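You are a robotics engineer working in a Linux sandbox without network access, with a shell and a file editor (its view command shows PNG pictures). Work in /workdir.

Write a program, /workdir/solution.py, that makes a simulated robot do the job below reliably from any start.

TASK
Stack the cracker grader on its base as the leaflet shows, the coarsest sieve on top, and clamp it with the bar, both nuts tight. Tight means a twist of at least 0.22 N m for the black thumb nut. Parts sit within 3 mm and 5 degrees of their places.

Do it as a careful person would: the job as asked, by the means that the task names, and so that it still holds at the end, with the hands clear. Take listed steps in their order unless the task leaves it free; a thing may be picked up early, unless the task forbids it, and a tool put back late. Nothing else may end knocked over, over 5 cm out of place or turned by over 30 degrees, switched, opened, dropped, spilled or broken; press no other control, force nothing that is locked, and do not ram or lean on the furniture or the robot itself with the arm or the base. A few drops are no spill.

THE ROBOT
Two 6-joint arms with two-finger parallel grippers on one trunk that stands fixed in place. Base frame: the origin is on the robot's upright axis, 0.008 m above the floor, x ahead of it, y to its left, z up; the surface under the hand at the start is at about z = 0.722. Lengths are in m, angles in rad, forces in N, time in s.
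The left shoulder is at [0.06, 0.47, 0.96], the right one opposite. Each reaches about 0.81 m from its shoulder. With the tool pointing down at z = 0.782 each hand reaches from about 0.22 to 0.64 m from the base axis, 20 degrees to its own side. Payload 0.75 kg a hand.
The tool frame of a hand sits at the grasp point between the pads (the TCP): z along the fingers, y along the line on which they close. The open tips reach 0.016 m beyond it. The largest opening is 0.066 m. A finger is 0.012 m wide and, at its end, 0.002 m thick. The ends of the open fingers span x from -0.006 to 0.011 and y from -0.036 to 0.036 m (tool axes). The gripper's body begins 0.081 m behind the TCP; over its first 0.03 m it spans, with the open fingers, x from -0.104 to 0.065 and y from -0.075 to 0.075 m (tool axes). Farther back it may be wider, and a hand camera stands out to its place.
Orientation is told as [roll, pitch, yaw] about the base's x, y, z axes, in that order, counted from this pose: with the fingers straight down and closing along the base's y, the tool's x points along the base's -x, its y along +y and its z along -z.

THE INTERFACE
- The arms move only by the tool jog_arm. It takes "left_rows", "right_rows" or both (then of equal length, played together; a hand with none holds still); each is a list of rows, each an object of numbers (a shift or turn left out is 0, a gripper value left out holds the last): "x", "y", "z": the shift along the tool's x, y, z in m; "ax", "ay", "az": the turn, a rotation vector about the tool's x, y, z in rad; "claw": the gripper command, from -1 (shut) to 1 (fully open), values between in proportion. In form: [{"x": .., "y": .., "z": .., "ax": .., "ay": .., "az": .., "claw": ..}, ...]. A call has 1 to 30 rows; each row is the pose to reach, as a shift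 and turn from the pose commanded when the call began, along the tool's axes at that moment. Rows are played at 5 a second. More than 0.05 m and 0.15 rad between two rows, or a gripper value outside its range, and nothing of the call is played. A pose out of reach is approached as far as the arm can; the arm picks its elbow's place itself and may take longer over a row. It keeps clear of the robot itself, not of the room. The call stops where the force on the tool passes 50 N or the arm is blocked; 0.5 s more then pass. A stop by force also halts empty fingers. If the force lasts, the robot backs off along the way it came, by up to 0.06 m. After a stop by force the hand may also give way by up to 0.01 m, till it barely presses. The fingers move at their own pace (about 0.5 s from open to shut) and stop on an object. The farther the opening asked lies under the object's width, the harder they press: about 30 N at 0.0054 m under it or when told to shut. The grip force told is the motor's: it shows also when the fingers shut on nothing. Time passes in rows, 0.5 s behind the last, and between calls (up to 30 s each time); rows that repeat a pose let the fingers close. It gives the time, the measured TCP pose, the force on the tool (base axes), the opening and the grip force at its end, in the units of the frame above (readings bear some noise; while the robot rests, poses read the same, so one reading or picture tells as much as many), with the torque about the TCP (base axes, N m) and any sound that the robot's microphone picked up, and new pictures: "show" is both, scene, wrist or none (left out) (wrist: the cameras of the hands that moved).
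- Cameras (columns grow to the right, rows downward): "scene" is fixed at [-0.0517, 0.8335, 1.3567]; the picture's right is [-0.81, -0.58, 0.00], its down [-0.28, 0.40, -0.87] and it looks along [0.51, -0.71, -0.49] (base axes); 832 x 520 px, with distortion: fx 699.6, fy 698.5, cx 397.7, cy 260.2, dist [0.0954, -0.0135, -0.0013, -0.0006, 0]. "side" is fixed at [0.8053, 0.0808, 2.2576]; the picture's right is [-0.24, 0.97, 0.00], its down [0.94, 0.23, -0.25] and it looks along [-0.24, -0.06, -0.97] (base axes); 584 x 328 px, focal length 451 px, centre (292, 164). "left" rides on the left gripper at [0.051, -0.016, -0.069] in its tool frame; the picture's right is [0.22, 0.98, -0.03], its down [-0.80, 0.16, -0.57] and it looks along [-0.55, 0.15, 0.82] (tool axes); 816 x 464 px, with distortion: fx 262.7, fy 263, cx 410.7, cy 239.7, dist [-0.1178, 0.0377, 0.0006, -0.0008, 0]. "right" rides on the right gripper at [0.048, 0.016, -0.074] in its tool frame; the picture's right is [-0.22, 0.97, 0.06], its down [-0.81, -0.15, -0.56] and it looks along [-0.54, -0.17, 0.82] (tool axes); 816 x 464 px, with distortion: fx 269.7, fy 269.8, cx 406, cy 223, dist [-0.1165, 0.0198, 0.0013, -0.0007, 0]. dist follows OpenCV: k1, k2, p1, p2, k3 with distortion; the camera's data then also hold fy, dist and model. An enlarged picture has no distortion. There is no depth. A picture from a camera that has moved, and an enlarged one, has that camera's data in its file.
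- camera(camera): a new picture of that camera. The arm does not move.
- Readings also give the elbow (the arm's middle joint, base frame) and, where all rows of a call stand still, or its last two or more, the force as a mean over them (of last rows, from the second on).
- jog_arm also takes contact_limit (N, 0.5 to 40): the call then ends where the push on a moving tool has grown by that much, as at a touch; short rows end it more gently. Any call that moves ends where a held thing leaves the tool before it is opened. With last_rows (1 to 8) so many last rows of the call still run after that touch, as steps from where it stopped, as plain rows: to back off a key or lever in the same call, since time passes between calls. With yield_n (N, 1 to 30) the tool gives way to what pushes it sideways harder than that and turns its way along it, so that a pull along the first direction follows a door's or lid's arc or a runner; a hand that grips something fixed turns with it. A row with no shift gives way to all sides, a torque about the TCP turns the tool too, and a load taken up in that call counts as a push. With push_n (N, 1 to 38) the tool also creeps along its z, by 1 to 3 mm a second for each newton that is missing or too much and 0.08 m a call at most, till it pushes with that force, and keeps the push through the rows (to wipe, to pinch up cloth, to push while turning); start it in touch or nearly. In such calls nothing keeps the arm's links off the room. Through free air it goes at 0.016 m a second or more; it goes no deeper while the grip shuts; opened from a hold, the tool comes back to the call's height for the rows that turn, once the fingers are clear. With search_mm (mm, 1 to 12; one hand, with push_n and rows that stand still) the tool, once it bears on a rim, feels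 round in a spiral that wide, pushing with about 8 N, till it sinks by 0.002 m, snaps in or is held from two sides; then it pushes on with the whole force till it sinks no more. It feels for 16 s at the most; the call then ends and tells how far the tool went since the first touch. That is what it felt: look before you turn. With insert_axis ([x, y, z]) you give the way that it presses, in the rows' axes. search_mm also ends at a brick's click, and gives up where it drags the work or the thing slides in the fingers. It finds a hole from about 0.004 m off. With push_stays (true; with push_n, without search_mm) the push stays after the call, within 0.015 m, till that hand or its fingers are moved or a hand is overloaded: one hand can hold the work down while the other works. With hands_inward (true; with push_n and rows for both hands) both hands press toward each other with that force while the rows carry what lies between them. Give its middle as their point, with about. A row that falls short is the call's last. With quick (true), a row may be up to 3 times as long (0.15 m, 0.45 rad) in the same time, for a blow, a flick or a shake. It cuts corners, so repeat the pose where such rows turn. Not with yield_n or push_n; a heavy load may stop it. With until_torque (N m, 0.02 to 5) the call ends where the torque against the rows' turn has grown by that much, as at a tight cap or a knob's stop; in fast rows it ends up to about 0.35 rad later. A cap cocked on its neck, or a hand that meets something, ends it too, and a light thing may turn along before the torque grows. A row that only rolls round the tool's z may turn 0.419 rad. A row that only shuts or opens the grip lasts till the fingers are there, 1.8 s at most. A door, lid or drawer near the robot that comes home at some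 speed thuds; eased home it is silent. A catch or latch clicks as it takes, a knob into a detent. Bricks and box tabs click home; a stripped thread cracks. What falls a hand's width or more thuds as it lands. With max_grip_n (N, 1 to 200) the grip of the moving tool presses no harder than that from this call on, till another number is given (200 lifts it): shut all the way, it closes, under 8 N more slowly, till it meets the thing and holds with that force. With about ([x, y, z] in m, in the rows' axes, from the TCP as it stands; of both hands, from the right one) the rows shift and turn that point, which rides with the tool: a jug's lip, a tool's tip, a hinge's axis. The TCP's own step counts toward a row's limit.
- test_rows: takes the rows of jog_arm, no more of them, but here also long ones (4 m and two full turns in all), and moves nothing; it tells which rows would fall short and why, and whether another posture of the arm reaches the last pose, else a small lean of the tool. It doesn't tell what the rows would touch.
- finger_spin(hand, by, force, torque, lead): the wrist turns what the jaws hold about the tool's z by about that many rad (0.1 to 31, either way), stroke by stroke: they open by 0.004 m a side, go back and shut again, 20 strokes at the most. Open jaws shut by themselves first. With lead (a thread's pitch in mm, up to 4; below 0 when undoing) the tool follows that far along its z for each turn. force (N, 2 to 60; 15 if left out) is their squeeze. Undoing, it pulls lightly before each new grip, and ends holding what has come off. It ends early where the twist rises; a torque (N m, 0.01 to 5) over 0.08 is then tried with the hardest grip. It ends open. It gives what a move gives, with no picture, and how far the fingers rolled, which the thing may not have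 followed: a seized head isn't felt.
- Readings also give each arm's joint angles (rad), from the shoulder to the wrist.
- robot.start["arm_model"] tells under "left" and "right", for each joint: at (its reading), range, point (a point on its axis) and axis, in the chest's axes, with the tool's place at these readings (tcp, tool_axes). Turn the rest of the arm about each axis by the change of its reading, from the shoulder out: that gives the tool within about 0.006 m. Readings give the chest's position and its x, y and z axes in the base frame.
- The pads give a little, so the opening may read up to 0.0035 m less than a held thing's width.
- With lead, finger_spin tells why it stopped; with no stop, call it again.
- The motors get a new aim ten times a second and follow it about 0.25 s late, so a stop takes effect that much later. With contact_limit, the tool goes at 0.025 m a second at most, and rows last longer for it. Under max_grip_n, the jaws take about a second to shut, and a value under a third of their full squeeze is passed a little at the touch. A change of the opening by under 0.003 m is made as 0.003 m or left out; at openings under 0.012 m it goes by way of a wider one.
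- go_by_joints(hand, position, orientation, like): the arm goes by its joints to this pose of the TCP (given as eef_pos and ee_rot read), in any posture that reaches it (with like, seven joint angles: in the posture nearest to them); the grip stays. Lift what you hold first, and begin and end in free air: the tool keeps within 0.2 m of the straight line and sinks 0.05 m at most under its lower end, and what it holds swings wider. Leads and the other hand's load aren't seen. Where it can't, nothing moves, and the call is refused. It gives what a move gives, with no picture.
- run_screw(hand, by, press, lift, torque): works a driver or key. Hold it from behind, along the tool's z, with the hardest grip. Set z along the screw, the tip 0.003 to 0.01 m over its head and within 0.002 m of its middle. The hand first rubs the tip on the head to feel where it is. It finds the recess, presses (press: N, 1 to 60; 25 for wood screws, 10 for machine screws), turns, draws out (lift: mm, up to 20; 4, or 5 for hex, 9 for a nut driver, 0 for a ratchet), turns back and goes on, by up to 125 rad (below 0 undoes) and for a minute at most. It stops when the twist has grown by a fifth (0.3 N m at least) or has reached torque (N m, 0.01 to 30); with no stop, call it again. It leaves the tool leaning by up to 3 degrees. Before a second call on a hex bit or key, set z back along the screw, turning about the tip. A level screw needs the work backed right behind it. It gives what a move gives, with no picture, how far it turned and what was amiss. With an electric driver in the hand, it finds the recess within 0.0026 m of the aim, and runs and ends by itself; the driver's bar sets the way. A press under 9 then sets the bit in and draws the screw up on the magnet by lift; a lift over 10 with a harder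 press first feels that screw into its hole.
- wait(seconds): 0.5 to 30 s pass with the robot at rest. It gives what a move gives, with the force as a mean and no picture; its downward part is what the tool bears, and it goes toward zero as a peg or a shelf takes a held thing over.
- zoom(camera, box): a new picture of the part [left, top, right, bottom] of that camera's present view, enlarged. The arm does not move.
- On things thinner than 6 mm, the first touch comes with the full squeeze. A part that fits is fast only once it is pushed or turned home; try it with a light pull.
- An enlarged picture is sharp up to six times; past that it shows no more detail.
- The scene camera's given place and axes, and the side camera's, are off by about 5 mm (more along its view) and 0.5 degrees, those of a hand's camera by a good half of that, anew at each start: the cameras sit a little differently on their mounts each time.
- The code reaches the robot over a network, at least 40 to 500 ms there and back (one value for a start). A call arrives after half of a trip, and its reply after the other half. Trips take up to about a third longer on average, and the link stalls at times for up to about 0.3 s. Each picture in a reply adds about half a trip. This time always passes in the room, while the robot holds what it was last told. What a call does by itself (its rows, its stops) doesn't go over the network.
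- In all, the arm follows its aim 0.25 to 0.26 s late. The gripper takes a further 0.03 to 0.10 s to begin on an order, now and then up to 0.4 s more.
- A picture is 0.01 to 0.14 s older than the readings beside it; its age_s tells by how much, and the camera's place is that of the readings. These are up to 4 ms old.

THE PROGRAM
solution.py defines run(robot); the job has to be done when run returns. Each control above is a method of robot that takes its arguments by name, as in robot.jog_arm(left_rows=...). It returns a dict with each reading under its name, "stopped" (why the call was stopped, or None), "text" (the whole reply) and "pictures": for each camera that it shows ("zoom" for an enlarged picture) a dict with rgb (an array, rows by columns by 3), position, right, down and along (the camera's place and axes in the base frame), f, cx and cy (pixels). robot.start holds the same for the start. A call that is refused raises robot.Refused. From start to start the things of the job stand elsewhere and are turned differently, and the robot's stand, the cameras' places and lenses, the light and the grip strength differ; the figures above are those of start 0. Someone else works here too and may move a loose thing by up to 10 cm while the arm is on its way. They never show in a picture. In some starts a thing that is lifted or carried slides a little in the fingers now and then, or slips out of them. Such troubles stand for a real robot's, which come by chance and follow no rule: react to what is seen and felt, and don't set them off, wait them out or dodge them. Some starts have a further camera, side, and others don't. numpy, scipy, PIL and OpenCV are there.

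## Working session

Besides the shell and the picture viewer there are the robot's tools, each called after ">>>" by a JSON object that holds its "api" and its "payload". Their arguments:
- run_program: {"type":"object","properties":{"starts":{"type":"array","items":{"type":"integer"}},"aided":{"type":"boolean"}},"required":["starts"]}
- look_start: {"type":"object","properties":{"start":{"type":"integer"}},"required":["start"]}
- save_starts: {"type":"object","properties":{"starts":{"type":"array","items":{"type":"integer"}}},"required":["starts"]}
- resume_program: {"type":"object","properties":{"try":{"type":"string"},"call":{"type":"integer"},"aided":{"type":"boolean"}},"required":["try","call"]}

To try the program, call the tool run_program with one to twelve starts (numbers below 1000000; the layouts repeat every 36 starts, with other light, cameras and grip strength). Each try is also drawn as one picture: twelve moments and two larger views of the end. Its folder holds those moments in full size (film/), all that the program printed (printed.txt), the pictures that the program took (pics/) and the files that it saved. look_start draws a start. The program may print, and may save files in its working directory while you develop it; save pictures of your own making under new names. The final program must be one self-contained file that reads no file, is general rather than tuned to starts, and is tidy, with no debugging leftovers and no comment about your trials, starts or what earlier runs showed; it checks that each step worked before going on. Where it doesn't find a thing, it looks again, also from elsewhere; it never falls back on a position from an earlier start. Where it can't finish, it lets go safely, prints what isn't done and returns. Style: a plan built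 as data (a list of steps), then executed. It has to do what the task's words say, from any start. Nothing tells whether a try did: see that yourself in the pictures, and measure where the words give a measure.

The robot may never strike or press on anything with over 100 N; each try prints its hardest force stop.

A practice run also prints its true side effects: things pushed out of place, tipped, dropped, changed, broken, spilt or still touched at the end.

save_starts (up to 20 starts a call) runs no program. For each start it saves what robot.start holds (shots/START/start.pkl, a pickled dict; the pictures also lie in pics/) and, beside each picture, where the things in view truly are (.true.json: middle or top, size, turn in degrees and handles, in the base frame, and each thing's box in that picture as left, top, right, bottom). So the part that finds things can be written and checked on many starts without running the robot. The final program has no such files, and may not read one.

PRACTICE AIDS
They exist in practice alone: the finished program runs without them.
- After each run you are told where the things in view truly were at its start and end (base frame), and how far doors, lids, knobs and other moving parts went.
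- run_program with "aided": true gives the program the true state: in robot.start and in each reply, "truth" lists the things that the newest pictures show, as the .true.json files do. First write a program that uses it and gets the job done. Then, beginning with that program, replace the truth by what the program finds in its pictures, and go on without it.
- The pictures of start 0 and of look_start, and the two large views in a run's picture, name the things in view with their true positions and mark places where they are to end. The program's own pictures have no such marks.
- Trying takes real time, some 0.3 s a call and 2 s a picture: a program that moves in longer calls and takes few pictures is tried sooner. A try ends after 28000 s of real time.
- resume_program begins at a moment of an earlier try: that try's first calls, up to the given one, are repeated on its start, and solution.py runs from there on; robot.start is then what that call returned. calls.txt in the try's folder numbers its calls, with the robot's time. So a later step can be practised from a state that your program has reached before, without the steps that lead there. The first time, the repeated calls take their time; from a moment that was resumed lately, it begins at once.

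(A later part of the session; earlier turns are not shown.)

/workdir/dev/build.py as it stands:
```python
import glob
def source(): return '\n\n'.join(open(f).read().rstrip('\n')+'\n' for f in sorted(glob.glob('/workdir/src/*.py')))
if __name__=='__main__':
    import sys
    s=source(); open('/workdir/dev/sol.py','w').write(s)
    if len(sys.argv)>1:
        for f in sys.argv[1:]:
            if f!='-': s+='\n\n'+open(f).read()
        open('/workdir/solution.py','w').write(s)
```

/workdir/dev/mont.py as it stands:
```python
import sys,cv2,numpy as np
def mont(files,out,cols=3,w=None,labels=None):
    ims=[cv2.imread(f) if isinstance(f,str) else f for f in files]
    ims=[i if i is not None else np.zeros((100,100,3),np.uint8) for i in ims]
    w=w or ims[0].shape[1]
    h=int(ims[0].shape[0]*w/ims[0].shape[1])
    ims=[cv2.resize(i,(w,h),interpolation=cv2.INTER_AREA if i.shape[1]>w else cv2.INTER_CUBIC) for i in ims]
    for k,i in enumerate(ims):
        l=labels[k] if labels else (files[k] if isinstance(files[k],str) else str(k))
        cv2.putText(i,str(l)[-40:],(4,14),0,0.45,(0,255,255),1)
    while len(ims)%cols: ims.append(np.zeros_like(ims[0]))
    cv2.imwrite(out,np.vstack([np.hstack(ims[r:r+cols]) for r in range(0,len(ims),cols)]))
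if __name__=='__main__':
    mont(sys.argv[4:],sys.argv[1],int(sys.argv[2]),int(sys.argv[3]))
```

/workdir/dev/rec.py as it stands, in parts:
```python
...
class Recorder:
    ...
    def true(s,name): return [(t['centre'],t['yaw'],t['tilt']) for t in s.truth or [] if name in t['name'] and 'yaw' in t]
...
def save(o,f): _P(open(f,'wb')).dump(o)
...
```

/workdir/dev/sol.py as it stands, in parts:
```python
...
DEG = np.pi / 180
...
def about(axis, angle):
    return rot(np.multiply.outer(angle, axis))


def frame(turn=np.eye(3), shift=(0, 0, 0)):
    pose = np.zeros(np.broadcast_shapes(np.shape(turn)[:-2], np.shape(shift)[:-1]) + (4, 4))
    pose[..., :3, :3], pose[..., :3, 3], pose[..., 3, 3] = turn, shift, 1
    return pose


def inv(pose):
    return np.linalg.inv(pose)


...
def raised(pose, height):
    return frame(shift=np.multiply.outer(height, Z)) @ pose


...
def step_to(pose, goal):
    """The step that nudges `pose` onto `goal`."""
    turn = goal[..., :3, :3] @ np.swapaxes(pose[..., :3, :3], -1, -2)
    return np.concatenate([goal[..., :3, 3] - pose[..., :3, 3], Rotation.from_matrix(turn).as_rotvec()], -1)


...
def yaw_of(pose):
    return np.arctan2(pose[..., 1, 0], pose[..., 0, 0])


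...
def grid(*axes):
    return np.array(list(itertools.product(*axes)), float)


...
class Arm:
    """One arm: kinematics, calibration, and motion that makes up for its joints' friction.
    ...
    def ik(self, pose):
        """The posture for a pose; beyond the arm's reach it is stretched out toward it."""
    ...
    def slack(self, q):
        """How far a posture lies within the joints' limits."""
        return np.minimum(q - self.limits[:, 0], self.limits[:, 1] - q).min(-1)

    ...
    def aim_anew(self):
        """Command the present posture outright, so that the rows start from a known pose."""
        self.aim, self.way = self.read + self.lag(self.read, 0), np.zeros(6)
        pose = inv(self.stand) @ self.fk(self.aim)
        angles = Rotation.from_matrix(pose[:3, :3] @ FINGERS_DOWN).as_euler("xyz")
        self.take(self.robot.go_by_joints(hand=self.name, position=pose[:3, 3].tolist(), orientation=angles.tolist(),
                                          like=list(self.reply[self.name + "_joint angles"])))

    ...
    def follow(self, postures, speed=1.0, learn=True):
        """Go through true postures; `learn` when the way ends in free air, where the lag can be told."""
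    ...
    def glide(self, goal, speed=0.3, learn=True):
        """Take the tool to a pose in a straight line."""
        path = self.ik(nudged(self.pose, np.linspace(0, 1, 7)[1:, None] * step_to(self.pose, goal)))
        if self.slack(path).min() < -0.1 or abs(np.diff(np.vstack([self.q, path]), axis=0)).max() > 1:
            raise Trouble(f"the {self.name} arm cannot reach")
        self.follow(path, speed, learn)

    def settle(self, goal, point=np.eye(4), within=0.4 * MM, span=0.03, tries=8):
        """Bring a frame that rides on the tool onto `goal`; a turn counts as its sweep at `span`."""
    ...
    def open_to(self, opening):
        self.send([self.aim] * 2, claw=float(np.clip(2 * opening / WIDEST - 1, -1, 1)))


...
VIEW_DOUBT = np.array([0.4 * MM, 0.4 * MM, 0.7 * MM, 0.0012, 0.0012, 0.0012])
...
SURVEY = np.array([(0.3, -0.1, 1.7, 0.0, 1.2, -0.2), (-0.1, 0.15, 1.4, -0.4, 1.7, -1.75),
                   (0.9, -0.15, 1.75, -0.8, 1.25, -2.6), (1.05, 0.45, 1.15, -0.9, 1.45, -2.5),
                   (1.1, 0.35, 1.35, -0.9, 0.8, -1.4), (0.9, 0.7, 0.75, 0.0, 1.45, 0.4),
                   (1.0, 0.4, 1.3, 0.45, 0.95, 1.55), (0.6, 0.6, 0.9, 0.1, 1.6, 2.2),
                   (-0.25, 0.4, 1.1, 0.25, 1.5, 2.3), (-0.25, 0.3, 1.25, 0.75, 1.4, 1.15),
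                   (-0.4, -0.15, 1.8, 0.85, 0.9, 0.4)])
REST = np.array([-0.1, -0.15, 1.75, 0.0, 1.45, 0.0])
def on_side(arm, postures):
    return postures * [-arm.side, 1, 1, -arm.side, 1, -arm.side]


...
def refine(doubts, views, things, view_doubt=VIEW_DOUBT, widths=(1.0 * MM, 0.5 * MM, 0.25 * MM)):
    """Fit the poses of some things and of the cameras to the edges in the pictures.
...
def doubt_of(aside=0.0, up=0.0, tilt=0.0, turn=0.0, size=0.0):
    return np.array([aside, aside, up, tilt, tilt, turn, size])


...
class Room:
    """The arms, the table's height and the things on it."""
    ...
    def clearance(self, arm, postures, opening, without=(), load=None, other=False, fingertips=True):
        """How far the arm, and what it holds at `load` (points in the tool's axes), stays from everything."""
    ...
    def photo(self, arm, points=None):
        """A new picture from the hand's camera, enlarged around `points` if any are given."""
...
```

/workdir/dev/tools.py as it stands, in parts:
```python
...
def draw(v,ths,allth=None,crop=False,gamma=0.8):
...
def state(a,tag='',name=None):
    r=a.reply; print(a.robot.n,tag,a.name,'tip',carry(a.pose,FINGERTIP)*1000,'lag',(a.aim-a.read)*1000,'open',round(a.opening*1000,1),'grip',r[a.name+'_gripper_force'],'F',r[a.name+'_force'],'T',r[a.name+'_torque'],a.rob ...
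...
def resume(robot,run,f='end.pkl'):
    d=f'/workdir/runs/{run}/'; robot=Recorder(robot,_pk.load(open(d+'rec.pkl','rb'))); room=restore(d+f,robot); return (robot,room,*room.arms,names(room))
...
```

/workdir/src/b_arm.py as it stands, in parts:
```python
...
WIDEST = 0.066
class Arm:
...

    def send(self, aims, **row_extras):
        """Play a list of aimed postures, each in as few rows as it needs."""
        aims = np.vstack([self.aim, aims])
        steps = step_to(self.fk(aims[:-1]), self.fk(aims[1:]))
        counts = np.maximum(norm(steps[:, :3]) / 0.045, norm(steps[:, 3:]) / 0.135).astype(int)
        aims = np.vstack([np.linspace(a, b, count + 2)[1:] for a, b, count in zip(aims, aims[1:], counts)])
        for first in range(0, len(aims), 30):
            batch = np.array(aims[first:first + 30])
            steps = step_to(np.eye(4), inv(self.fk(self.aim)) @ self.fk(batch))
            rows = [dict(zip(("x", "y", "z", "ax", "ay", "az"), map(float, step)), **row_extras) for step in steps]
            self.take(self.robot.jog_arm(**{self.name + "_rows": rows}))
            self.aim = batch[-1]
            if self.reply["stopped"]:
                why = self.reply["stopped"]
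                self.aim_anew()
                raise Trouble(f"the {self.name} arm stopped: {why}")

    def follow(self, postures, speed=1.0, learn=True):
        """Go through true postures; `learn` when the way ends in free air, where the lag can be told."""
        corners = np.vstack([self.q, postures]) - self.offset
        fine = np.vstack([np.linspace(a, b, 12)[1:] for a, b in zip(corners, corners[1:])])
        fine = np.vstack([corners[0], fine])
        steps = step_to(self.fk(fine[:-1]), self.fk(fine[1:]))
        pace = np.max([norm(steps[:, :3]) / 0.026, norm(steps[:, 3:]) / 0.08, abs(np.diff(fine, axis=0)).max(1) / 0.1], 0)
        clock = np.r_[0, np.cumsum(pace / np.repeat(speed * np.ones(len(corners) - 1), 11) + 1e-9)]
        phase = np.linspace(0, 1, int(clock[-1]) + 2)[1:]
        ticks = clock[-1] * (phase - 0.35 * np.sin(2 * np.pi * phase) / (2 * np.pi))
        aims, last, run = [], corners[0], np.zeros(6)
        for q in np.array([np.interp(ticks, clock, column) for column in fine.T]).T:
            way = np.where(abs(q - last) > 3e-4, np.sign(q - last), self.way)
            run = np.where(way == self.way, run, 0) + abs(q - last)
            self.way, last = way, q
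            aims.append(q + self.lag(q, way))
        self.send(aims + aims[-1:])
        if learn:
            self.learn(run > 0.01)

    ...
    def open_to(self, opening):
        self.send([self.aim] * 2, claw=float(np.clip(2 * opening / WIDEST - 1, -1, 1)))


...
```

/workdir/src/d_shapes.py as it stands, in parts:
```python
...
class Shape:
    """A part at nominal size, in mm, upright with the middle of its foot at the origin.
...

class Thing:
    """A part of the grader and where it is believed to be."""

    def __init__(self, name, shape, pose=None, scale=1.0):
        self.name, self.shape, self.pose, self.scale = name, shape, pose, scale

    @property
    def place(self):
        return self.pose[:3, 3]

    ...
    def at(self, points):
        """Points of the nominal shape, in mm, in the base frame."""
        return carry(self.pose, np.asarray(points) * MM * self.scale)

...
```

```bash
cd /workdir && dev/lg 016 | sed -E 's/lag \[[^]]*\]//; s/T \[[^]]*\]//'; python3 dev/mont.py dev/m1.png 3 620 runs/016*/d*.png
```

```text
plan clamp bar right 1.4259879863178595 -37.5 1 0.20128907987149114 0.5821465365837799
fit pre clamp bar [-1. -0.65 0.29 0. 0. -2.89] 0.99 0.76 [0.11 0.16 0.25 0. 0. 1.34 0. ]
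10 at right tip [422.07 -293.07 735.42]  open 46.6 grip 0.9 F [-7.4, -2.2, 10.0]  [([0.424, -0.293, 0.735], 115.0, 0)]
11 shut right tip [422.53 -292.93 735.42]  open 23.9 grip 30.4 F [-8.0, -6.1, 9.2]  [([0.425, -0.293, 0.735], 115.0, 0)]
12 shut right tip [422.53 -292.93 735.42]  open 23.9 grip 29.9 F [-8.2, -5.3, 9.4]  [([0.425, -0.293, 0.735], 115.0, 0)]
14 up right tip [420.98 -293.33 761.9 ]  open 23.9 grip 30.2 F [9.5, 7.3, -10.2]  [([0.423, -0.294, 0.761], 114.0, 0)]
fit held clamp bar [1.15 0.11 -0.08 4.31 0.29 2.24] 0.98 0.38 [0.16 0.58 0.67 4.61 4.85 2.08 0. ]
25 over right tip [514.98 8.66 922.32]  open 23.9 grip 30.3 F [27.6, 19.8, -1.0]  [([0.515, 0.009, 0.923], -88.0, 0)]
jfit over clamp bar [-0.35 -1.26 0.94 4.85 6.11 0.19] 0.96 1.63 [0.19 0.17 0.15 1.68 6.9 1.69 0. ]
jfit over crumb pan [-1.63 -0.18 0. 0. 0. 0. ] 0.91 0.28 [0.15 0.18 0. 0. 0. 0. 0. ]
jfit over medium sieve [-1.46 -0.9 0. 0. 0. 0. ] 0.85 0.36 [0.16 0.15 0. 0. 0. 0. 0. ]
jfit over fine sieve [-1.01 -0.38 0. 0. 0. 0. ] 0.84 0.37 [0.15 0.14 0. 0. 0. 0. 0. ]
jfit over coarse sieve [-0.43 0.28 0. 0. 0. 0. ] 0.74 0.45 [0.18 0.15 0. 0. 0. 0. 0. ]
jfit over grader lid [0.05 0.65 0. 0. 0. 0. ] 0.92 1.05 [0.15 0.13 0. 0. 0. 0. 0. ]
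0.0009730392630602452
35 over right tip [515.08 12.05 922.73]  open 23.9 grip 30.0 F [27.5, 19.1, -1.0]  [([0.515, 0.012, 0.923], -88.0, 1)]
miss [-0.53 0.6 22.43 5.3 -7.02 2.15]
36 in right tip [515.98 12.15 917.43]  open 23.9 grip 29.9 F [1.7, 1.6, 4.8]  [([0.516, 0.012, 0.918], -88.0, 1)]
miss [0.35 0.7 17.13 5.4 -5.77 -2.74]
37 down right tip [515.46 12.05 902.09]  open 23.9 grip 29.5 F [-4.3, -3.0, 2.0]  [([0.516, 0.012, 0.903], -88.0, 1)]
miss [-0.17 0.58 1.79 3.27 -2.5 2.13]
39 left right tip [516.3 11.41 933.26]  open 39.9 grip 0.2 F [1.7, 0.6, -8.1]  [([0.516, 0.012, 0.901], -88.0, 0)]
jfit after clamp bar [0.45 0.55 0.38 3.67 22.29 1.8 ] 0.98 1.36 [0.13 0.16 0.16 2.45 6.75 1.95 0. ]
41 left right tip [516.3 11.41 933.26]  open 39.9 grip 0.2 F [1.7, 0.6, -8.1]  [([0.516, 0.012, 0.901], -88.0, 0)]
plan black thumb nut right 0.3903113764602314 -22.5 0 0.14675944261583018 0.012233080693869382
fit pre black thumb nut [6.88 2.24 0.95 0. 0. 0. ] 0.94 0.83 [0.29 0.3 0.53 0. 0. 0. 0. ]
50 at right tip [472.76 -210.48 734.45]  open 49.9 grip 0.0 F [-7.9, -8.1, 6.0]  [([0.474, -0.211, 0.735], 37.0, 0)]
51 shut right tip [474.38 -209.13 734.83]  open 26.8 grip 30.1 F [-3.7, -2.5, 4.6]  [([0.475, -0.209, 0.735], 38.0, 0)]
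52 shut right tip [474.38 -209.13 734.83]  open 26.8 grip 30.2 F [-3.2, -3.5, 4.2]  [([0.475, -0.209, 0.735], 38.0, 0)]
54 up right tip [474.43 -207.34 763.8 ]  open 26.8 grip 29.6 F [10.6, 9.0, -9.2]  [([0.475, -0.207, 0.764], 37.0, 1)]
fit held black thumb nut [2.52 0.15 -1.49 -2.23 0.12 -0. ] 0.79 0.56 [0.52 0.57 0.56 4.85 4.82 0. 0. ]
64 over right tip [516.13 -69.28 929.04]  open 26.8 grip 30.0 F [-4.0, -3.0, 3.2]  [([0.515, -0.071, 0.93], 112.0, 0)]
jfit over black thumb nut [-3.26 -3.43 1.41 -26.91 22.86 -0. ] 0.77 1.7 [0.29 0.24 0.11 8.88 8.72 0. 0. ]
jfit over crumb pan [-0.23 -1.67 0. 0. 0. 0. ] 1.0 0.24 [0.27 0.25 0. 0. 0. 0. 0. ]
jfit over medium sieve [0.13 -1.13 0. 0. 0. 0. ] 0.97 0.3 [0.26 0.23 0. 0. 0. 0. 0. ]
jfit over fine sieve [0.3 -1.01 0. 0. 0. 0. ] 0.96 0.24 [0.26 0.26 0. 0. 0. 0. 0. ]
jfit over coarse sieve [0.08 -0.66 0. 0. 0. 0. ] 0.99 0.22 [0.27 0.27 0. 0. 0. 0. 0. ]
jfit over grader lid [0.41 -0.51 0. 0. 0. 0. ] 0.92 0.57 [0.21 0.21 0. 0. 0. 0. 0. ]
jfit over clamp bar [0.01 0.15 0. 0. 0. 0. ] 0.98 1.05 [0.24 0.26 0. 0. 0. 0. 0. ]
0.0005729215331786269
69 over right tip [519.31 -67.22 922.71]  open 26.8 grip 29.4 F [10.4, 9.2, -2.7]  [([0.519, -0.068, 0.923], 112.0, 2)]
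miss [-0. -0.57 11.1 1.14 3.02 -1.95]
69
real time 146.22052359580994 cpu 3.789986722
330 527.0 s jog_arm
```

View /workdir/dev/m1.png

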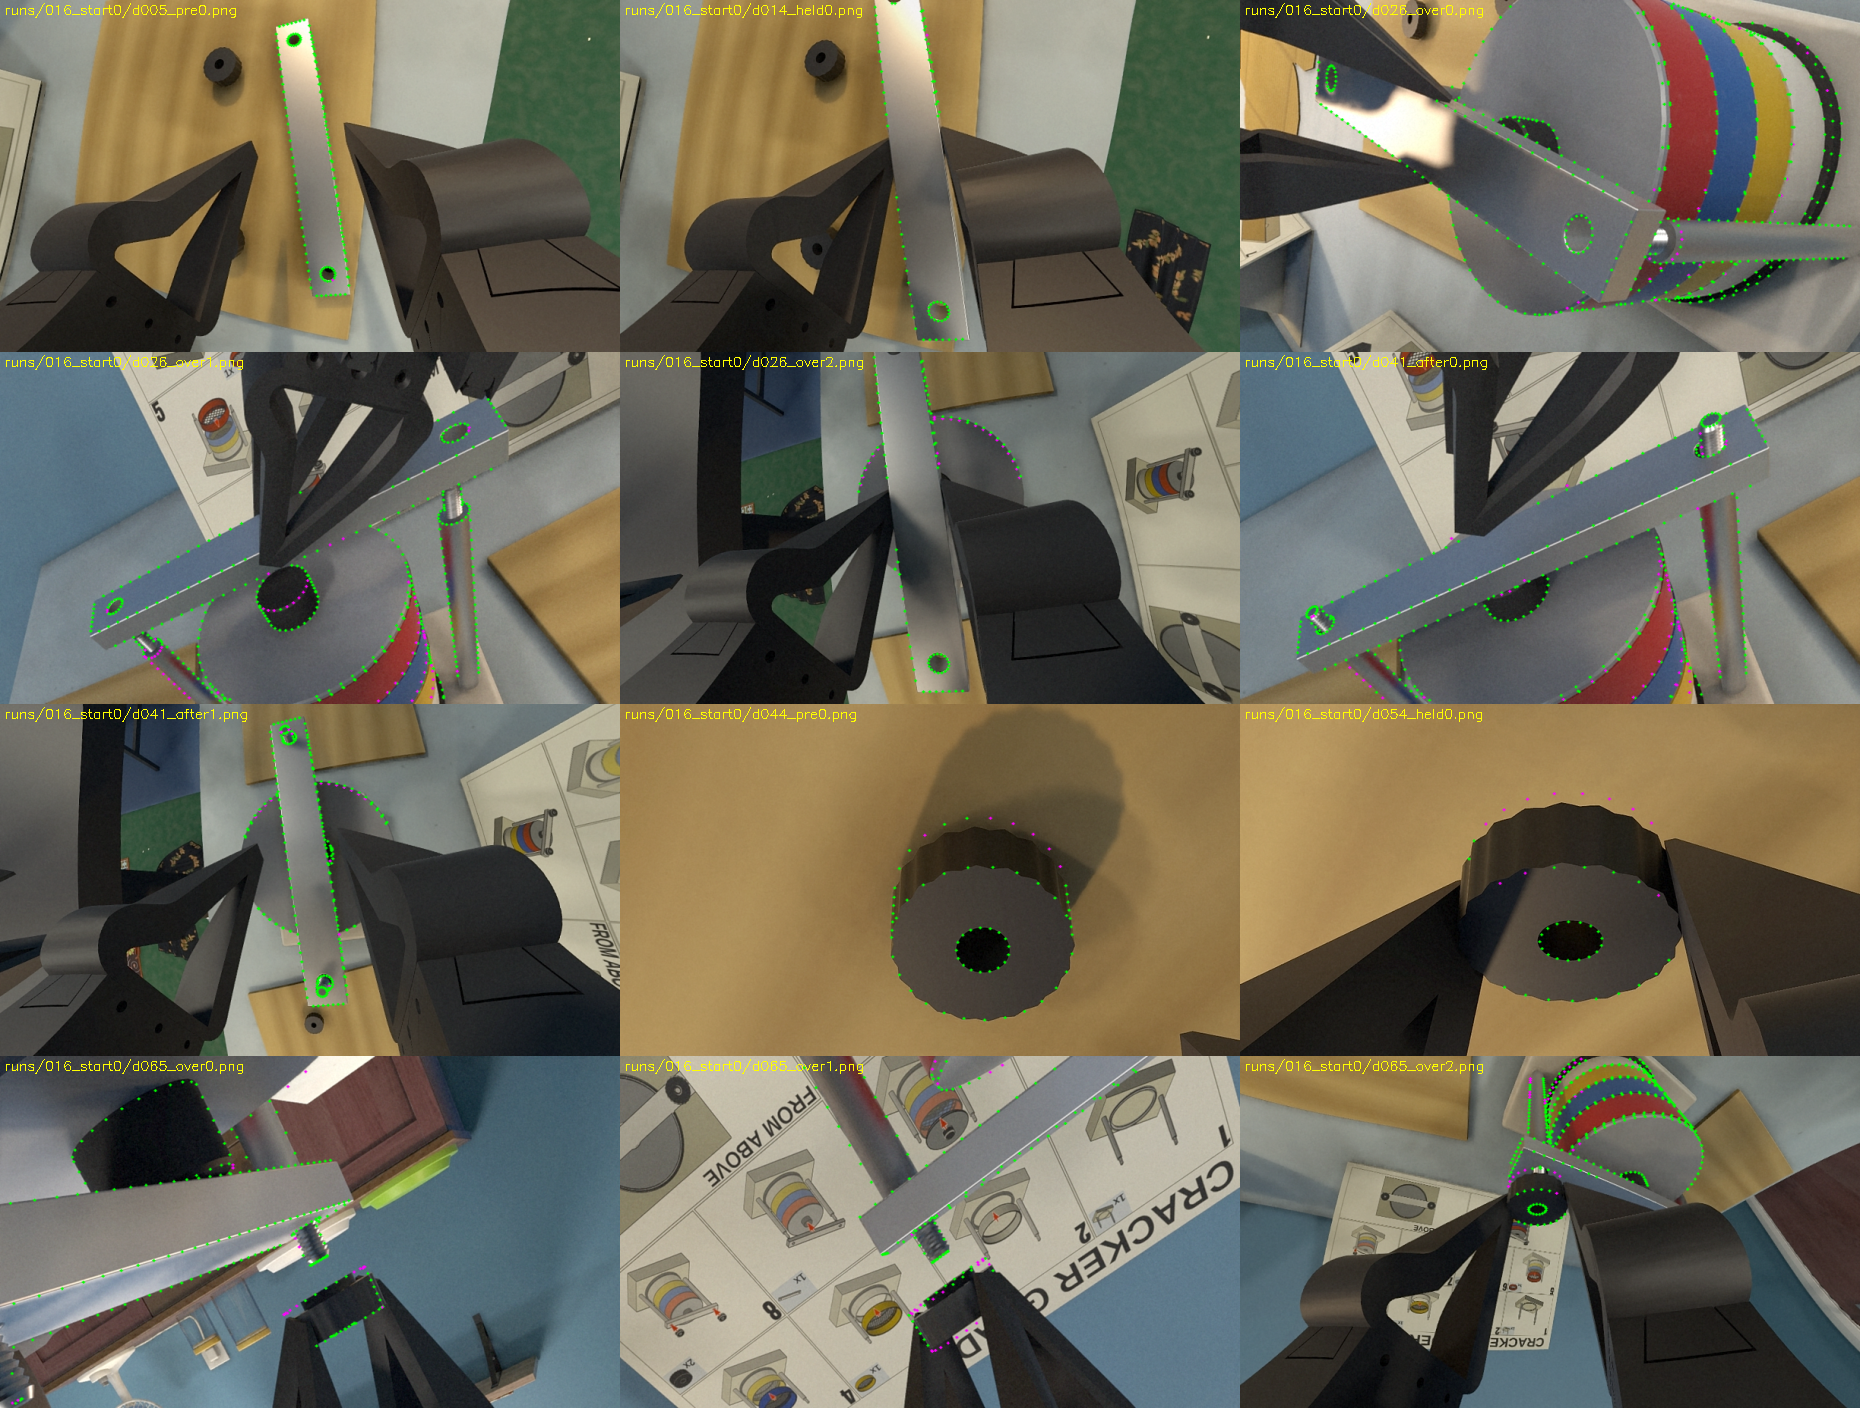

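```bash
cd /workdir && python3 - <<'E'
p='/workdir/src/d_shapes.py'; s=open(p).read()
a=s.index('NUT = '); b=s.index('class Thing')
s=s[:a]+'''NUT = Shape(tubes=[(0, 4.3, 14.7, 3, 13), (0, 4.3, 9, 0, 3)], sides=[(0, 14.8, 3, 13)],
            circles=[(0, 9, 0), (0, 14.7, 3), (0, 14.7, 13), (0, 4.3, 13)])


'''+s[b:]
open(p,'w').write(s)
E
cat > dev/exp.py <<'E'
@harness
def run(robot):
    robot,room,L,R,N=resume(robot,'016_start0'); b=N['base']; under=[N[n] for n in('base','pan','medium','fine','coarse','lid','bar')]
    t=N['nut0']; a=R; seat=frame(about(Z,yaw_of(t.pose)),b.at([85,0,195.7])); P=b.at([85,0,206])+grid(*[(-.02,.02)]*3); V=[]
    def see(tag):
        v=room.photo(L,P); V.append(v); w=room.photo(a,P); refine({t:doubt_of(.002,.002,0.03),**{u:doubt_of() for u in under}},[v,w],room.things,VIEW_DOUBT*3,(.002,.001,.0005,.00025))
        state(a,tag,t.name); print('  nut',step_to(seat,t.pose)[:5]*1000,round(t.match,2),robot.true('grader base')); cv2.imwrite(f'd{robot.n:03d}_{tag}.png',draw(v,[t],room.things))
    see('over'); a.hold=inv(a.pose)@t.pose
    print(a.settle(raised(seat,.0112),a.hold,span=.015,within=.0005)); see('over')
    a.glide(raised(seat,.006)@inv(a.hold),learn=False); see('down'); a.hold=inv(a.pose)@t.pose
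    def tool(ang,h): return raised(seat,h)@frame(about(Z,ang))@inv(a.hold)
    A=np.arange(-180,181,5)*DEG; Q=a.ik(tool(A,.005)); ok=(a.slack(Q)>0.1)&(room.clearance(a,Q,.04,[t],other=True,fingertips=False)>.005); print(A[ok]/DEG)
    a.follow(a.ik(tool(np.linspace(0,-.6,10),.006)),0.6,False); see('turned')
    a.held=None; a.open_to(.038); see('open')
    h=t.place[2]-seat[2,3]
    for k in range(4):
        a.follow(a.ik(tool(np.linspace(-.6,.6,20),h)),1); a.settle(raised(seat,h)@frame(about(Z,.6)),a.hold,within=.001,span=.015,tries=3); state(a,'back'); a.open_to(0); state(a,'shut')
        a.follow(a.ik(tool(np.linspace(.6,-.6,20),h-.001)),0.8,False); state(a,'turned'); a.open_to(.038); see('open'); h=t.place[2]-seat[2,3]
    save(V,'views.pkl'); room.seat=seat
    save(room,'end.pkl'); print(robot.n)
E
python3 dev/build.py dev/rec.py dev/tools.py dev/exp.py
```

```text
(no output)
```

>>> {"api": "resume_program", "payload": {"try": "016_start0", "call": 330, "aided": true}}

```text
start 0: the program ran to its end; ended at 590 s after 46 calls; force stops 0; side effects: none; picture: runs/017_start0/film.png
truly, at the start (base frame, m): grader base middle [0.515, 0.011, 0.819], turned -88.0 degrees; crumb pan middle [0.645, 0.369, 0.746], turned 26.0 degrees; medium sieve middle [0.663, -0.345, 0.746], turned -64.0 degrees; fine sieve middle [0.576, -0.206, 0.746], turned 24.0 degrees; coarse sieve middle [0.446, 0.375, 0.746], turned -43.0 degrees; grader lid middle [0.492, 0.241, 0.742], turned 132.0 degrees; clamp bar middle [0.423, -0.293, 0.735], turned 115.0 degrees; black thumb nut middle [0.466, -0.213, 0.735], turned 38.0 degrees; black thumb nut middle [0.509, -0.338, 0.735], turned -80.0 degrees; grader parts board middle [0.531, -0.286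, 0.725], turned -79.0 degrees
truly, at the end (base frame, m): grader base middle [0.515, 0.011, 0.819], turned -88.0 degrees; crumb pan middle [0.516, 0.011, 0.781], turned -16.0 degrees; medium sieve middle [0.516, 0.011, 0.808], turned -17.0 degrees; fine sieve middle [0.516, 0.011, 0.834], turned 59.0 degrees; coarse sieve middle [0.517, 0.012, 0.861], turned 54.0 degrees; grader lid middle [0.518, 0.013, 0.883], turned 32.0 degrees; clamp bar middle [0.516, 0.012, 0.901], turned -88.0 degrees; black thumb nut middle [0.518, -0.068, 0.92], turned 168.0 degrees; black thumb nut middle [0.514, -0.337, 0.735], turned -81.0 degrees; grader parts board middle [0.539, -0.284, 0.725], turned -79.0 degrees; grader leaflet middle [0.851, -0.074, 0.854], turned -84.0 degrees; grader parts board middle [0.544, 0.318, 0.725], turned -90.0 degrees
truly, parts that move: brown mailer left inner wall turns from 90 (shut) to 0 (open) degrees: 0 at the start, 0 to 0 on the way, 0 at the end; brown mailer left wall top turns from 90 (shut) to 0 (open) degrees: 0 at the start, 0 to 0 on the way, 0 at the end; brown mailer left front ear turns from 90 (shut) to 0 (open) degrees: -0 at the start, -0 to -0 on the way, -0 at the end; brown mailer left outer wall turns from 90 (shut) to 0 (open) degrees: 0 at the start, 0 to 0 on the way, 0 at the end; brown mailer left back ear turns from 90 (shut) to 0 (open) degrees: 0 at the start, 0 to 0 on the way, 0 at the end; brown mailer front wall turns from 90 (shut) to 0 (open) degrees: 0 at the start, 0 to 0 on the way, 0 at the end
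```

```bash
cd /workdir && dev/lg 017; python3 dev/mont.py dev/m1.png 3 500 runs/017*/d*.png
```

```text
2 over right tip [519.31 -67.22 922.71] lag [-1.52 -54.63 0.4 9.12 -10.03 -1.35] open 26.8 grip 29.4 F [10.4, 9.2, -2.7] T [-0.03, 0.0, 0.05] [([0.519, -0.068, 0.923], 112.0, 2)]
 nut [0.67 0.22 10.55 21.79 -22.75] 0.98 [([0.515, 0.011, 0.819], -88.0, 0)]
0.0003901823805938506
12 over right tip [518.82 -67.01 922.82] lag [3.35 -13.34 -6.75 -1.46 -1.93 -1.94] open 26.8 grip 29.7 F [-13.0, -10.9, -3.5] T [0.27, -0.3, -0.01] [([0.518, -0.068, 0.924], 112.0, 1)]
 nut [0.13 0.58 10.84 -3.48 9.15] 0.99 [([0.515, 0.011, 0.819], -88.0, 0)]
15 down right tip [518.65 -67.01 919.99] lag [2.23 -46.53 -4.6 5.36 -0.21 2.67] open 26.8 grip 30.0 F [19.5, 16.1, 1.2] T [-0.47, 0.37, 0.03] [([0.518, -0.068, 0.921], 112.0, 0)]
 nut [-0.28 0.14 8.44 -3.5 -14.75] 0.98 [([0.515, 0.011, 0.819], -88.0, 0)]
[-60. -55. -50. -45. -40. -35. -30. -25. -20. -15. -10. -5. 0. 5. 10. 15. 20. 25. 30. 35. 40. 45. 50.]
18 turned right tip [518.69 -67.63 919.41] lag [-0.59 1.25 -24.54 4.05 12.26 18.54] open 26.9 grip 30.2 F [-16.4, -14.7, -2.4] T [-0.27, -0.36, 0.07] [([0.518, -0.068, 0.921], 79.0, 0)]
 nut [-0.22 0.42 8.38 4.55 -16.04] 0.99 [([0.515, 0.011, 0.819], -88.0, 0)]
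21 open right tip [518.75 -67.6 918.1 ] lag [-0.61 -2.27 -21.91 4.34 10.09 -5.29] open 37.9 grip 0.0 F [-15.6, -14.2, -2.7] T [0.1, -0.15, 0.09] [([0.518, -0.068, 0.921], 79.0, 0)]
 nut [-0.43 0.34 8.37 1.82 -15.1 ] 0.99 [([0.515, 0.011, 0.819], -88.0, 0)]
22 back right tip [516.99 -67.43 920.7 ] lag [-2.67 1.34 -27.95 5.61 13.94 -1.37] open 37.9 grip 0.1 F [-19.8, -12.4, -4.2] T [0.16, -0.37, -0.11] 
23 shut right tip [517.27 -67.53 920.78] lag [-1.93 -0.24 -24.78 4.87 11.48 -0.97] open 27.2 grip 29.5 F [-19.8, -13.5, -0.3] T [0.06, -0.42, -0.19] 
24 turned right tip [518.32 -67.6 920.36] lag [0.99 -4.01 -6.49 -5.94 -7.07 18.29] open 27.2 grip 30.2 F [-18.3, -17.0, 0.0] T [-0.05, -0.35, 0.12] 
27 open right tip [518.81 -68.62 917.8 ] lag [1.38 -7.47 -8.49 -1.23 -6.06 -0.16] open 38.2 grip 0.0 F [-11.2, -10.6, 0.4] T [-0.07, 0.1, -0.02] [([0.518, -0.068, 0.92], 11.0, 0)]
 nut [-0.35 0.35 8.14 1.11 -14.8 ] 0.99 [([0.515, 0.011, 0.819], -88.0, 0)]
29 back right tip [517.79 -67.18 919.57] lag [-1.31 -10.11 -7.17 2.01 -3.21 -2.4 ] open 38.2 grip 0.1 F [-21.3, -13.1, -3.0] T [0.12, -0.4, -0.15] 
30 shut right tip [517.79 -67.08 919.56] lag [-1.36 -10.75 -6. 1.82 -4.04 -1.66] open 27.2 grip 30.2 F [3.0, 2.0, 4.4] T [-0.27, 0.41, 0.12] 
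31 turned right tip [518.63 -67.61 919.26] lag [-0.06 -0.57 -19.21 -0.32 5.73 12.01] open 27.2 grip 30.9 F [-17.3, -16.8, 0.3] T [0.06, -0.07, 0.11] 
34 open right tip [517.99 -67.49 918.64] lag [-0.42 -0.7 -20.42 -1.91 5.19 4.47] open 38.2 grip 0.0 F [-11.8, -11.1, -0.2] T [-0.07, -0.04, 0.01] [([0.518, -0.068, 0.92], -57.0, 0)]
 nut [-0.42 0.32 7.91 -0.54 -14.01] 0.99 [([0.515, 0.011, 0.819], -88.0, 0)]
35 back right tip [517.87 -67.01 918.6 ] lag [-3.39 -3.31 -18.96 6.82 9.55 -2.96] open 38.2 grip 0.0 F [-20.7, -13.0, -4.0] T [0.15, -0.38, -0.14] 
36 shut right tip [517.63 -66.87 918.68] lag [-2.84 -2.73 -20.29 3.75 10.07 0.79] open 26.6 grip 29.7 F [-10.4, -5.3, -0.1] T [0.04, -0.33, -0.1] 
37 turned right tip [519.09 -67.63 918.63] lag [0.1 -3.46 -15.93 -0.09 4.11 22.94] open 26.6 grip 30.2 F [-14.6, -14.0, -0.5] T [-0.43, -0.07, 0.1] 
40 open right tip [519.27 -67.31 918.14] lag [-0.53 -6.94 -11.06 1.35 0.77 3.18] open 37.6 grip 0.1 F [-16.2, -15.3, -2.9] T [0.2, -0.32, 0.08] [([0.518, -0.068, 0.92], -124.0, 0)]
 nut [-0.4 0.31 7.68 -0.24 -12.76] 0.99 [([0.515, 0.011, 0.819], -88.0, 0)]
41 back right tip [517.53 -67.05 919.11] lag [-2.04 -6.66 -11.49 3.67 0.43 -3.94] open 37.6 grip 0.2 F [-20.6, -12.2, -3.3] T [0.11, -0.35, -0.17] 
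42 shut right tip [517.73 -67.07 919.01] lag [-2.04 -8.22 -8.69 4.57 -1.43 -4.73] open 26.9 grip 30.2 F [-11.6, -7.4, -0.1] T [0.17, -0.29, -0.14] 
43 turned right tip [518.48 -67.67 918.43] lag [2.75 -4.13 -13.32 -10.06 -0.92 11.02] open 26.9 grip 30.3 F [-18.5, -17.8, -1.0] T [0.39, -0.3, 0.11] 
46 open right tip [518.88 -67.87 917.35] lag [2.81 -6.22 -13.24 -7.83 0.07 4.23] open 37.9 grip 0.0 F [-15.2, -15.5, -2.7] T [0.29, -0.15, 0.11] [([0.518, -0.068, 0.92], 168.0, 0)]
 nut [-0.5 0.3 7.46 0.42 -12.54] 0.99 [([0.515, 0.011, 0.819], -88.0, 0)]
46
real time 166.2890648841858 cpu 3.24358755
376 590.4 s zoom
```

View /workdir/dev/m1.png

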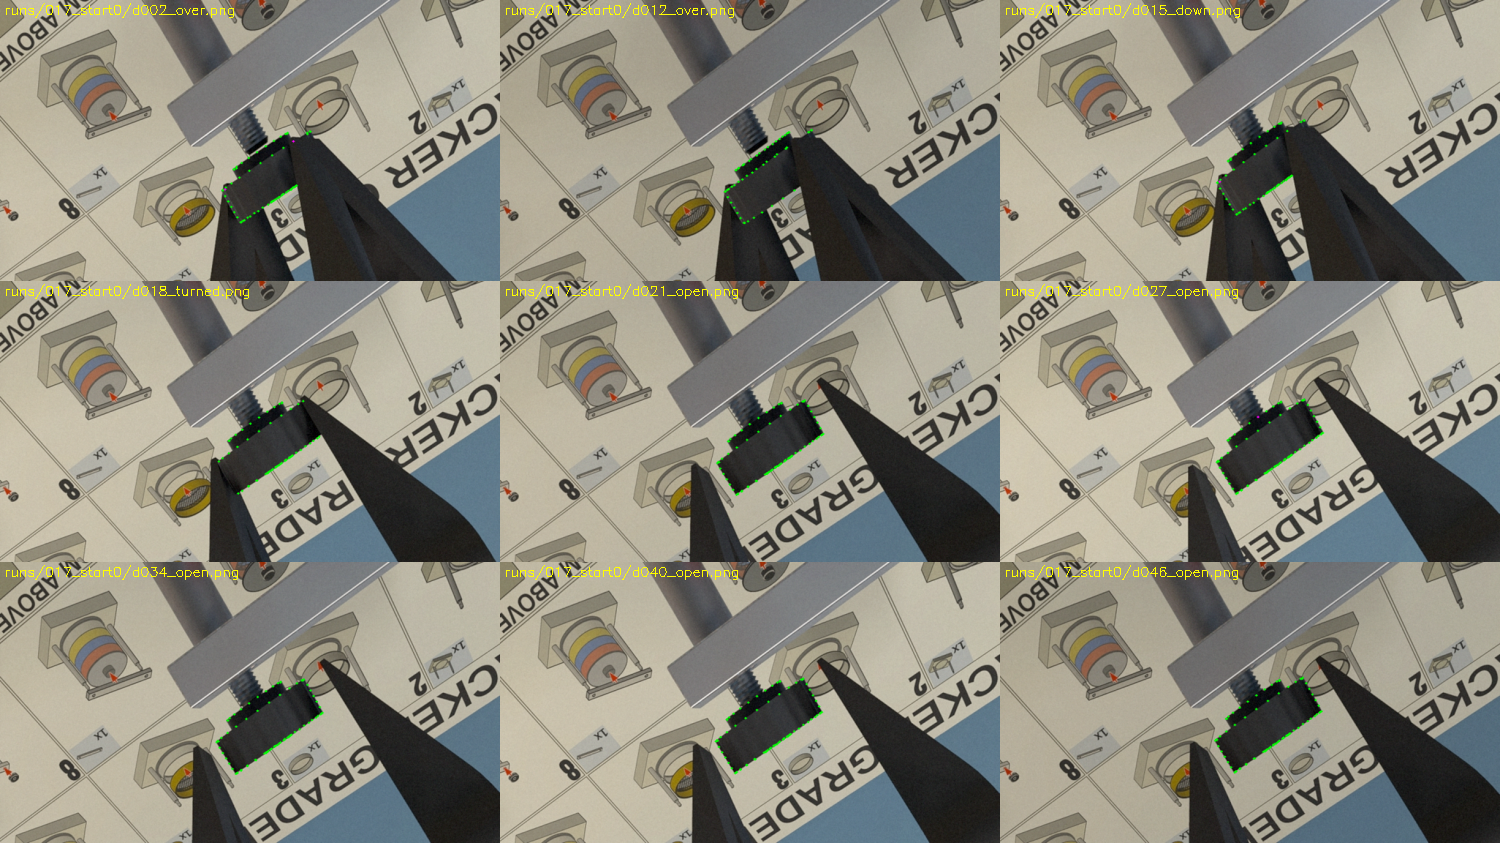

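```bash
cd /workdir && python3 - <<'E'
p='/workdir/src/b_arm.py'; s=open(p).read()
s=s.replace('def send(self, aims, **row_extras):','def send(self, aims, opening=None):')
s=s.replace('''        for first in range(0, len(aims), 30):''','''        claw = {} if opening is None else {"claw": float(np.clip(2 * opening / WIDEST - 1, -1, 1))}
        for first in range(0, len(aims), 30):''').replace('**row_extras','**claw')
s=s.replace('def follow(self, postures, speed=1.0, learn=True):','def follow(self, postures, speed=1.0, learn=True, opening=None):')
s=s.replace('aims, last, run = [], corners[0]','aims, last, run = [self.aim] * (opening is not None), corners[0]')
s=s.replace('self.send(aims + aims[-1:])','self.send(aims + aims[-1:] * (opening is None), opening)')
s=s.replace('self.send([self.aim] * 2, claw=float(np.clip(2 * opening / WIDEST - 1, -1, 1)))','self.send([self.aim], opening)')
open(p,'w').write(s)
E
cat > dev/exp.py <<'E'
@harness
def run(robot):
    robot,room,L,R,N=resume(robot,'017_start0'); b=N['base']; under=[N[n] for n in('base','pan','medium','fine','coarse','lid','bar')]
    t=N['nut0']; a=R; seat=room.seat; P=b.at([85,0,206])+grid(*[(-.02,.02)]*3); V=[]
    def see(tag):
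        v=room.photo(L,P); V.append(v); w=room.photo(a,P); refine({t:doubt_of(.002,.002,0.03),**{u:doubt_of() for u in under}},[v,w],room.things,VIEW_DOUBT*3,(.002,.001,.0005,.00025))
        print('  nut',step_to(seat,t.pose)[:5]*1000,round(t.match,2),robot.true('grader base')); cv2.imwrite(f'd{robot.n:03d}_{tag}.png',draw(v,[t],room.things))
    def tool(ang,h): return raised(seat,h)@frame(about(Z,ang))@inv(a.hold)
    see('a'); h=t.place[2]-seat[2,3]; n=0
    for k in range(40):
        a.follow(a.ik(tool(np.linspace(-.9 if k else -.6,.75,20),h)),1.5,opening=.038)
        a.follow(a.ik(tool(np.linspace(.75,-.9,20),h)),1.3,False,opening=0); h=max(h-1.65/6.283*.00118,0)
        r=a.reply; print(robot.n,r['time'],round(h*1000,1),(a.aim-a.read)*1000,round(a.opening*1000,1),r['right_torque'],robot.true('nut')[0],robot.true('grader base'),round(_time.time()%1000))
        if k%8==7: t.pose=raised(seat,h); see('run'); h=t.place[2]-seat[2,3]; save(room,f's{robot.n}.pkl')
        n+=r['right_torque'][2]>0.25
        if n>2: break
    a.open_to(.038); t.pose=raised(seat,h); see('end')
    save(room,'end.pkl'); print(robot.n)
E
python3 dev/build.py dev/rec.py dev/tools.py dev/exp.py
```

```text
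(no output)
```

>>> {"api": "resume_program", "payload": {"try": "017_start0", "call": 376, "aided": true}}

```text
start 0: the program ran to its end; ended at 811 s after 55 calls; force stops 0; side effects: none; picture: runs/018_start0/film.png
truly, at the start (base frame, m): grader base middle [0.515, 0.011, 0.819], turned -88.0 degrees; crumb pan middle [0.645, 0.369, 0.746], turned 26.0 degrees; medium sieve middle [0.663, -0.345, 0.746], turned -64.0 degrees; fine sieve middle [0.576, -0.206, 0.746], turned 24.0 degrees; coarse sieve middle [0.446, 0.375, 0.746], turned -43.0 degrees; grader lid middle [0.492, 0.241, 0.742], turned 132.0 degrees; clamp bar middle [0.423, -0.293, 0.735], turned 115.0 degrees; black thumb nut middle [0.466, -0.213, 0.735], turned 38.0 degrees; black thumb nut middle [0.509, -0.338, 0.735], turned -80.0 degrees; grader parts board middle [0.531, -0.286, 0.725], turned -79.0 degrees
truly, at the end (base frame, m): grader base middle [0.595, -0.052, 0.819], turned -169.0 degrees; crumb pan middle [0.596, -0.053, 0.781], turned -97.0 degrees; medium sieve middle [0.595, -0.053, 0.808], turned -97.0 degrees; fine sieve middle [0.596, -0.054, 0.834], turned -22.0 degrees; coarse sieve middle [0.597, -0.053, 0.861], turned -26.0 degrees; grader lid middle [0.597, -0.054, 0.883], turned -48.0 degrees; clamp bar middle [0.596, -0.052, 0.901], turned -169.0 degrees; black thumb nut middle [0.517, -0.067, 0.913], turned -105.0 degrees; black thumb nut middle [0.514, -0.337, 0.735], turned -81.0 degrees; grader parts board middle [0.539, -0.284, 0.725], turned -79.0 degrees; grader leaflet middle [0.851, -0.074, 0.854], turned -84.0 degrees; grader parts board middle [0.544, 0.318, 0.725], turned -90.0 degrees
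```

```bash
cd /workdir && dev/lg 018
```

```text
 nut [-0.49 0.28 7.45 -0. -12.01] 0.99 [([0.515, 0.011, 0.819], -88.0, 0)]
4 599.6 7.1 [-0.79 -0.85 -25.76 -1.06 7.72 8.36] 27.0 [0.12, -0.12, 0.16] ([0.517, -0.069, 0.919], 74.0, 0) [([0.515, 0.011, 0.819], -88.0, 0)] 314
6 609.1 6.8 [1.08 -4.86 -16.96 -1.52 3.74 13.75] 26.7 [0.02, 0.15, 0.18] ([0.518, -0.069, 0.919], -21.0, 0) [([0.515, 0.011, 0.819], -88.0, 0)] 336
8 618.5 6.5 [0.1 -2. -23.62 -1.8 7.28 15.11] 26.6 [0.05, 0.03, 0.17] ([0.518, -0.069, 0.919], -115.0, 0) [([0.515, 0.011, 0.819], -88.0, 0)] 356
10 627.9 6.2 [3.22 -4.65 -17.07 -6.2 3.93 15.03] 26.8 [0.06, -0.4, 0.18] ([0.518, -0.069, 0.918], 151.0, 0) [([0.515, 0.011, 0.819], -88.0, 0)] 374
12 637.3 5.9 [2.28 -0.87 -21.49 -3.92 7.62 18.4 ] 27.1 [-0.02, -0.38, 0.17] ([0.517, -0.069, 0.918], 57.0, 0) [([0.515, 0.011, 0.819], -88.0, 0)] 389
14 646.9 5.6 [0.99 -4.98 -16.2 -1.35 1.22 7.84] 27.3 [0.2, -0.1, 0.12] ([0.517, -0.069, 0.918], -37.0, 0) [([0.515, 0.011, 0.819], -88.0, 0)] 405
16 656.3 5.3 [0.57 -2.55 -18.89 -2.8 3.06 14.58] 27.2 [-0.02, 0.02, 0.17] ([0.517, -0.069, 0.917], -131.0, 0) [([0.515, 0.01, 0.819], -88.0, 0)] 426
18 665.9 5.0 [1.38 -1.63 -23.53 -5.36 6.05 9.6 ] 27.1 [0.3, -0.24, 0.14] ([0.517, -0.069, 0.917], 134.0, 0) [([0.515, 0.01, 0.819], -88.0, 0)] 442
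 nut [-0.54 0.54 4.9 -1.28 -4.64] 1.0 [([0.515, 0.01, 0.819], -88.0, 0)]
22 676.0 4.6 [1.76 2.03 -28.01 0.09 11.65 13.68] 26.7 [0.02, -0.1, 0.16] ([0.517, -0.069, 0.917], 39.0, 0) [([0.515, 0.01, 0.819], -88.0, 0)] 460
24 685.5 4.3 [3.99 -1.39 -24.85 -4.49 11.24 23.69] 26.6 [-0.31, -0.17, 0.2] ([0.517, -0.069, 0.917], -55.0, 0) [([0.515, 0.01, 0.819], -88.0, 0)] 478
26 694.9 4.0 [3.28 0.35 -24.95 -6.29 6.34 5.85] 26.9 [0.28, -0.12, 0.16] ([0.517, -0.069, 0.916], -149.0, 0) [([0.515, 0.01, 0.819], -88.0, 0)] 495
28 704.3 3.7 [2.21 -1.55 -22.72 -3.07 5.97 11.52] 27.1 [0.23, -0.18, 0.09] ([0.517, -0.069, 0.916], 116.0, 0) [([0.515, 0.01, 0.819], -88.0, 0)] 513
30 713.7 3.3 [3.01 0.43 -28.05 -1.49 11.77 12.13] 27.3 [0.08, -0.02, 0.16] ([0.517, -0.069, 0.916], 23.0, 0) [([0.515, 0.01, 0.819], -88.0, 0)] 529
32 723.4 3.0 [2.58 -3.98 -16.05 0.96 4.41 18.94] 27.2 [-0.24, 0.04, 0.2] ([0.518, -0.069, 0.915], -72.0, 0) [([0.515, 0.01, 0.819], -88.0, 0)] 549
34 732.8 2.7 [2.81 -5.07 -17.16 -1.71 2.54 13.88] 27.1 [0.04, -0.33, 0.16] ([0.518, -0.069, 0.915], -166.0, 0) [([0.515, 0.01, 0.819], -88.0, 0)] 566
36 742.2 2.4 [3.41 0.38 -19.56 -4.19 4.31 21.6 ] 26.7 [-0.12, -0.17, 0.14] ([0.517, -0.069, 0.915], 100.0, 0) [([0.515, 0.01, 0.819], -88.0, 0)] 583
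 nut [-0.6 0.33 2.29 -1.27 2.54] 0.99 [([0.515, 0.01, 0.819], -88.0, 0)]
40 752.4 2.0 [4.17 -3.09 -25.58 -6. 10.69 8.87] 26.6 [0.19, 0.05, 0.19] ([0.517, -0.07, 0.914], 5.0, 0) [([0.515, 0.01, 0.819], -88.0, 0)] 609
42 762.6 1.7 [2.11 -3.67 -21.1 2.32 8.2 7.34] 26.9 [0.13, -0.48, 0.21] ([0.517, -0.07, 0.914], -89.0, 0) [([0.515, 0.01, 0.819], -88.0, 0)] 627
44 771.8 1.4 [1.86 -0.42 -24.7 -1.97 5.25 11.88] 27.1 [0.11, 0.01, 0.17] ([0.517, -0.07, 0.914], 177.0, 0) [([0.515, 0.01, 0.819], -88.0, 0)] 648
46 781.2 1.1 [3.58 3.34 -31.88 -3.09 13.72 20.7 ] 27.3 [-0.17, -0.21, 0.17] ([0.517, -0.07, 0.913], 83.0, 0) [([0.515, 0.01, 0.819], -89.0, 0)] 670
48 790.7 0.7 [1.87 -6.81 -14.77 1.36 1.24 34.9 ] 27.3 [0.46, -0.31, 0.72] ([0.517, -0.07, 0.913], -9.0, 0) [([0.515, 0.01, 0.819], -88.0, 0)] 689
50 800.1 0.4 [4.54 -4.57 -18.43 -2.64 7.18 42.31] 25.5 [0.5, -0.32, 0.78] ([0.509, -0.069, 0.913], -29.0, 0) [([0.515, 0.01, 0.819], -95.0, 0)] 711
52 809.8 0.1 [-2.18 -1.43 -16.61 -5.05 11.39 43.87] 27.0 [0.42, -0.34, 0.85] ([0.517, -0.067, 0.913], -105.0, 0) [([0.595, -0.052, 0.819], -169.0, 0)] 748
 nut [0.7 0.64 0.71 -2.48 6.2 ] 0.99 [([0.595, -0.052, 0.819], -169.0, 0)]
55
real time 453.4168508052826 cpu 1.928720113
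431 811.0 s zoom
```

```bash
cd /workdir && cp dev/exp.py dev/exp_nut.py && cat > dev/exp.py <<'E'
@harness
def run(robot):
    robot=Recorder(robot)
    arms=[Arm(robot,h) for h in('left','right')]; views=[]; room=Room(arms,0.74)
    for a in arms: a.aim_anew(); a.follow([a.q+[0,-0.15,0.0,0,0.1,0],on_side(a,REST)])
    for a in arms:
        for q in on_side(a,SURVEY): a.follow([q],1.3); views.append(room.photo(a))
        a.follow([on_side(a,REST)],1.3)
    save((room,views),'end.pkl'); print(robot.n)
E
python3 dev/build.py dev/rec.py dev/tools.py dev/exp.py; df -h /workdir | tail -1
```

```text
/dev/vda        252G  2.4G   79G   3% /
```

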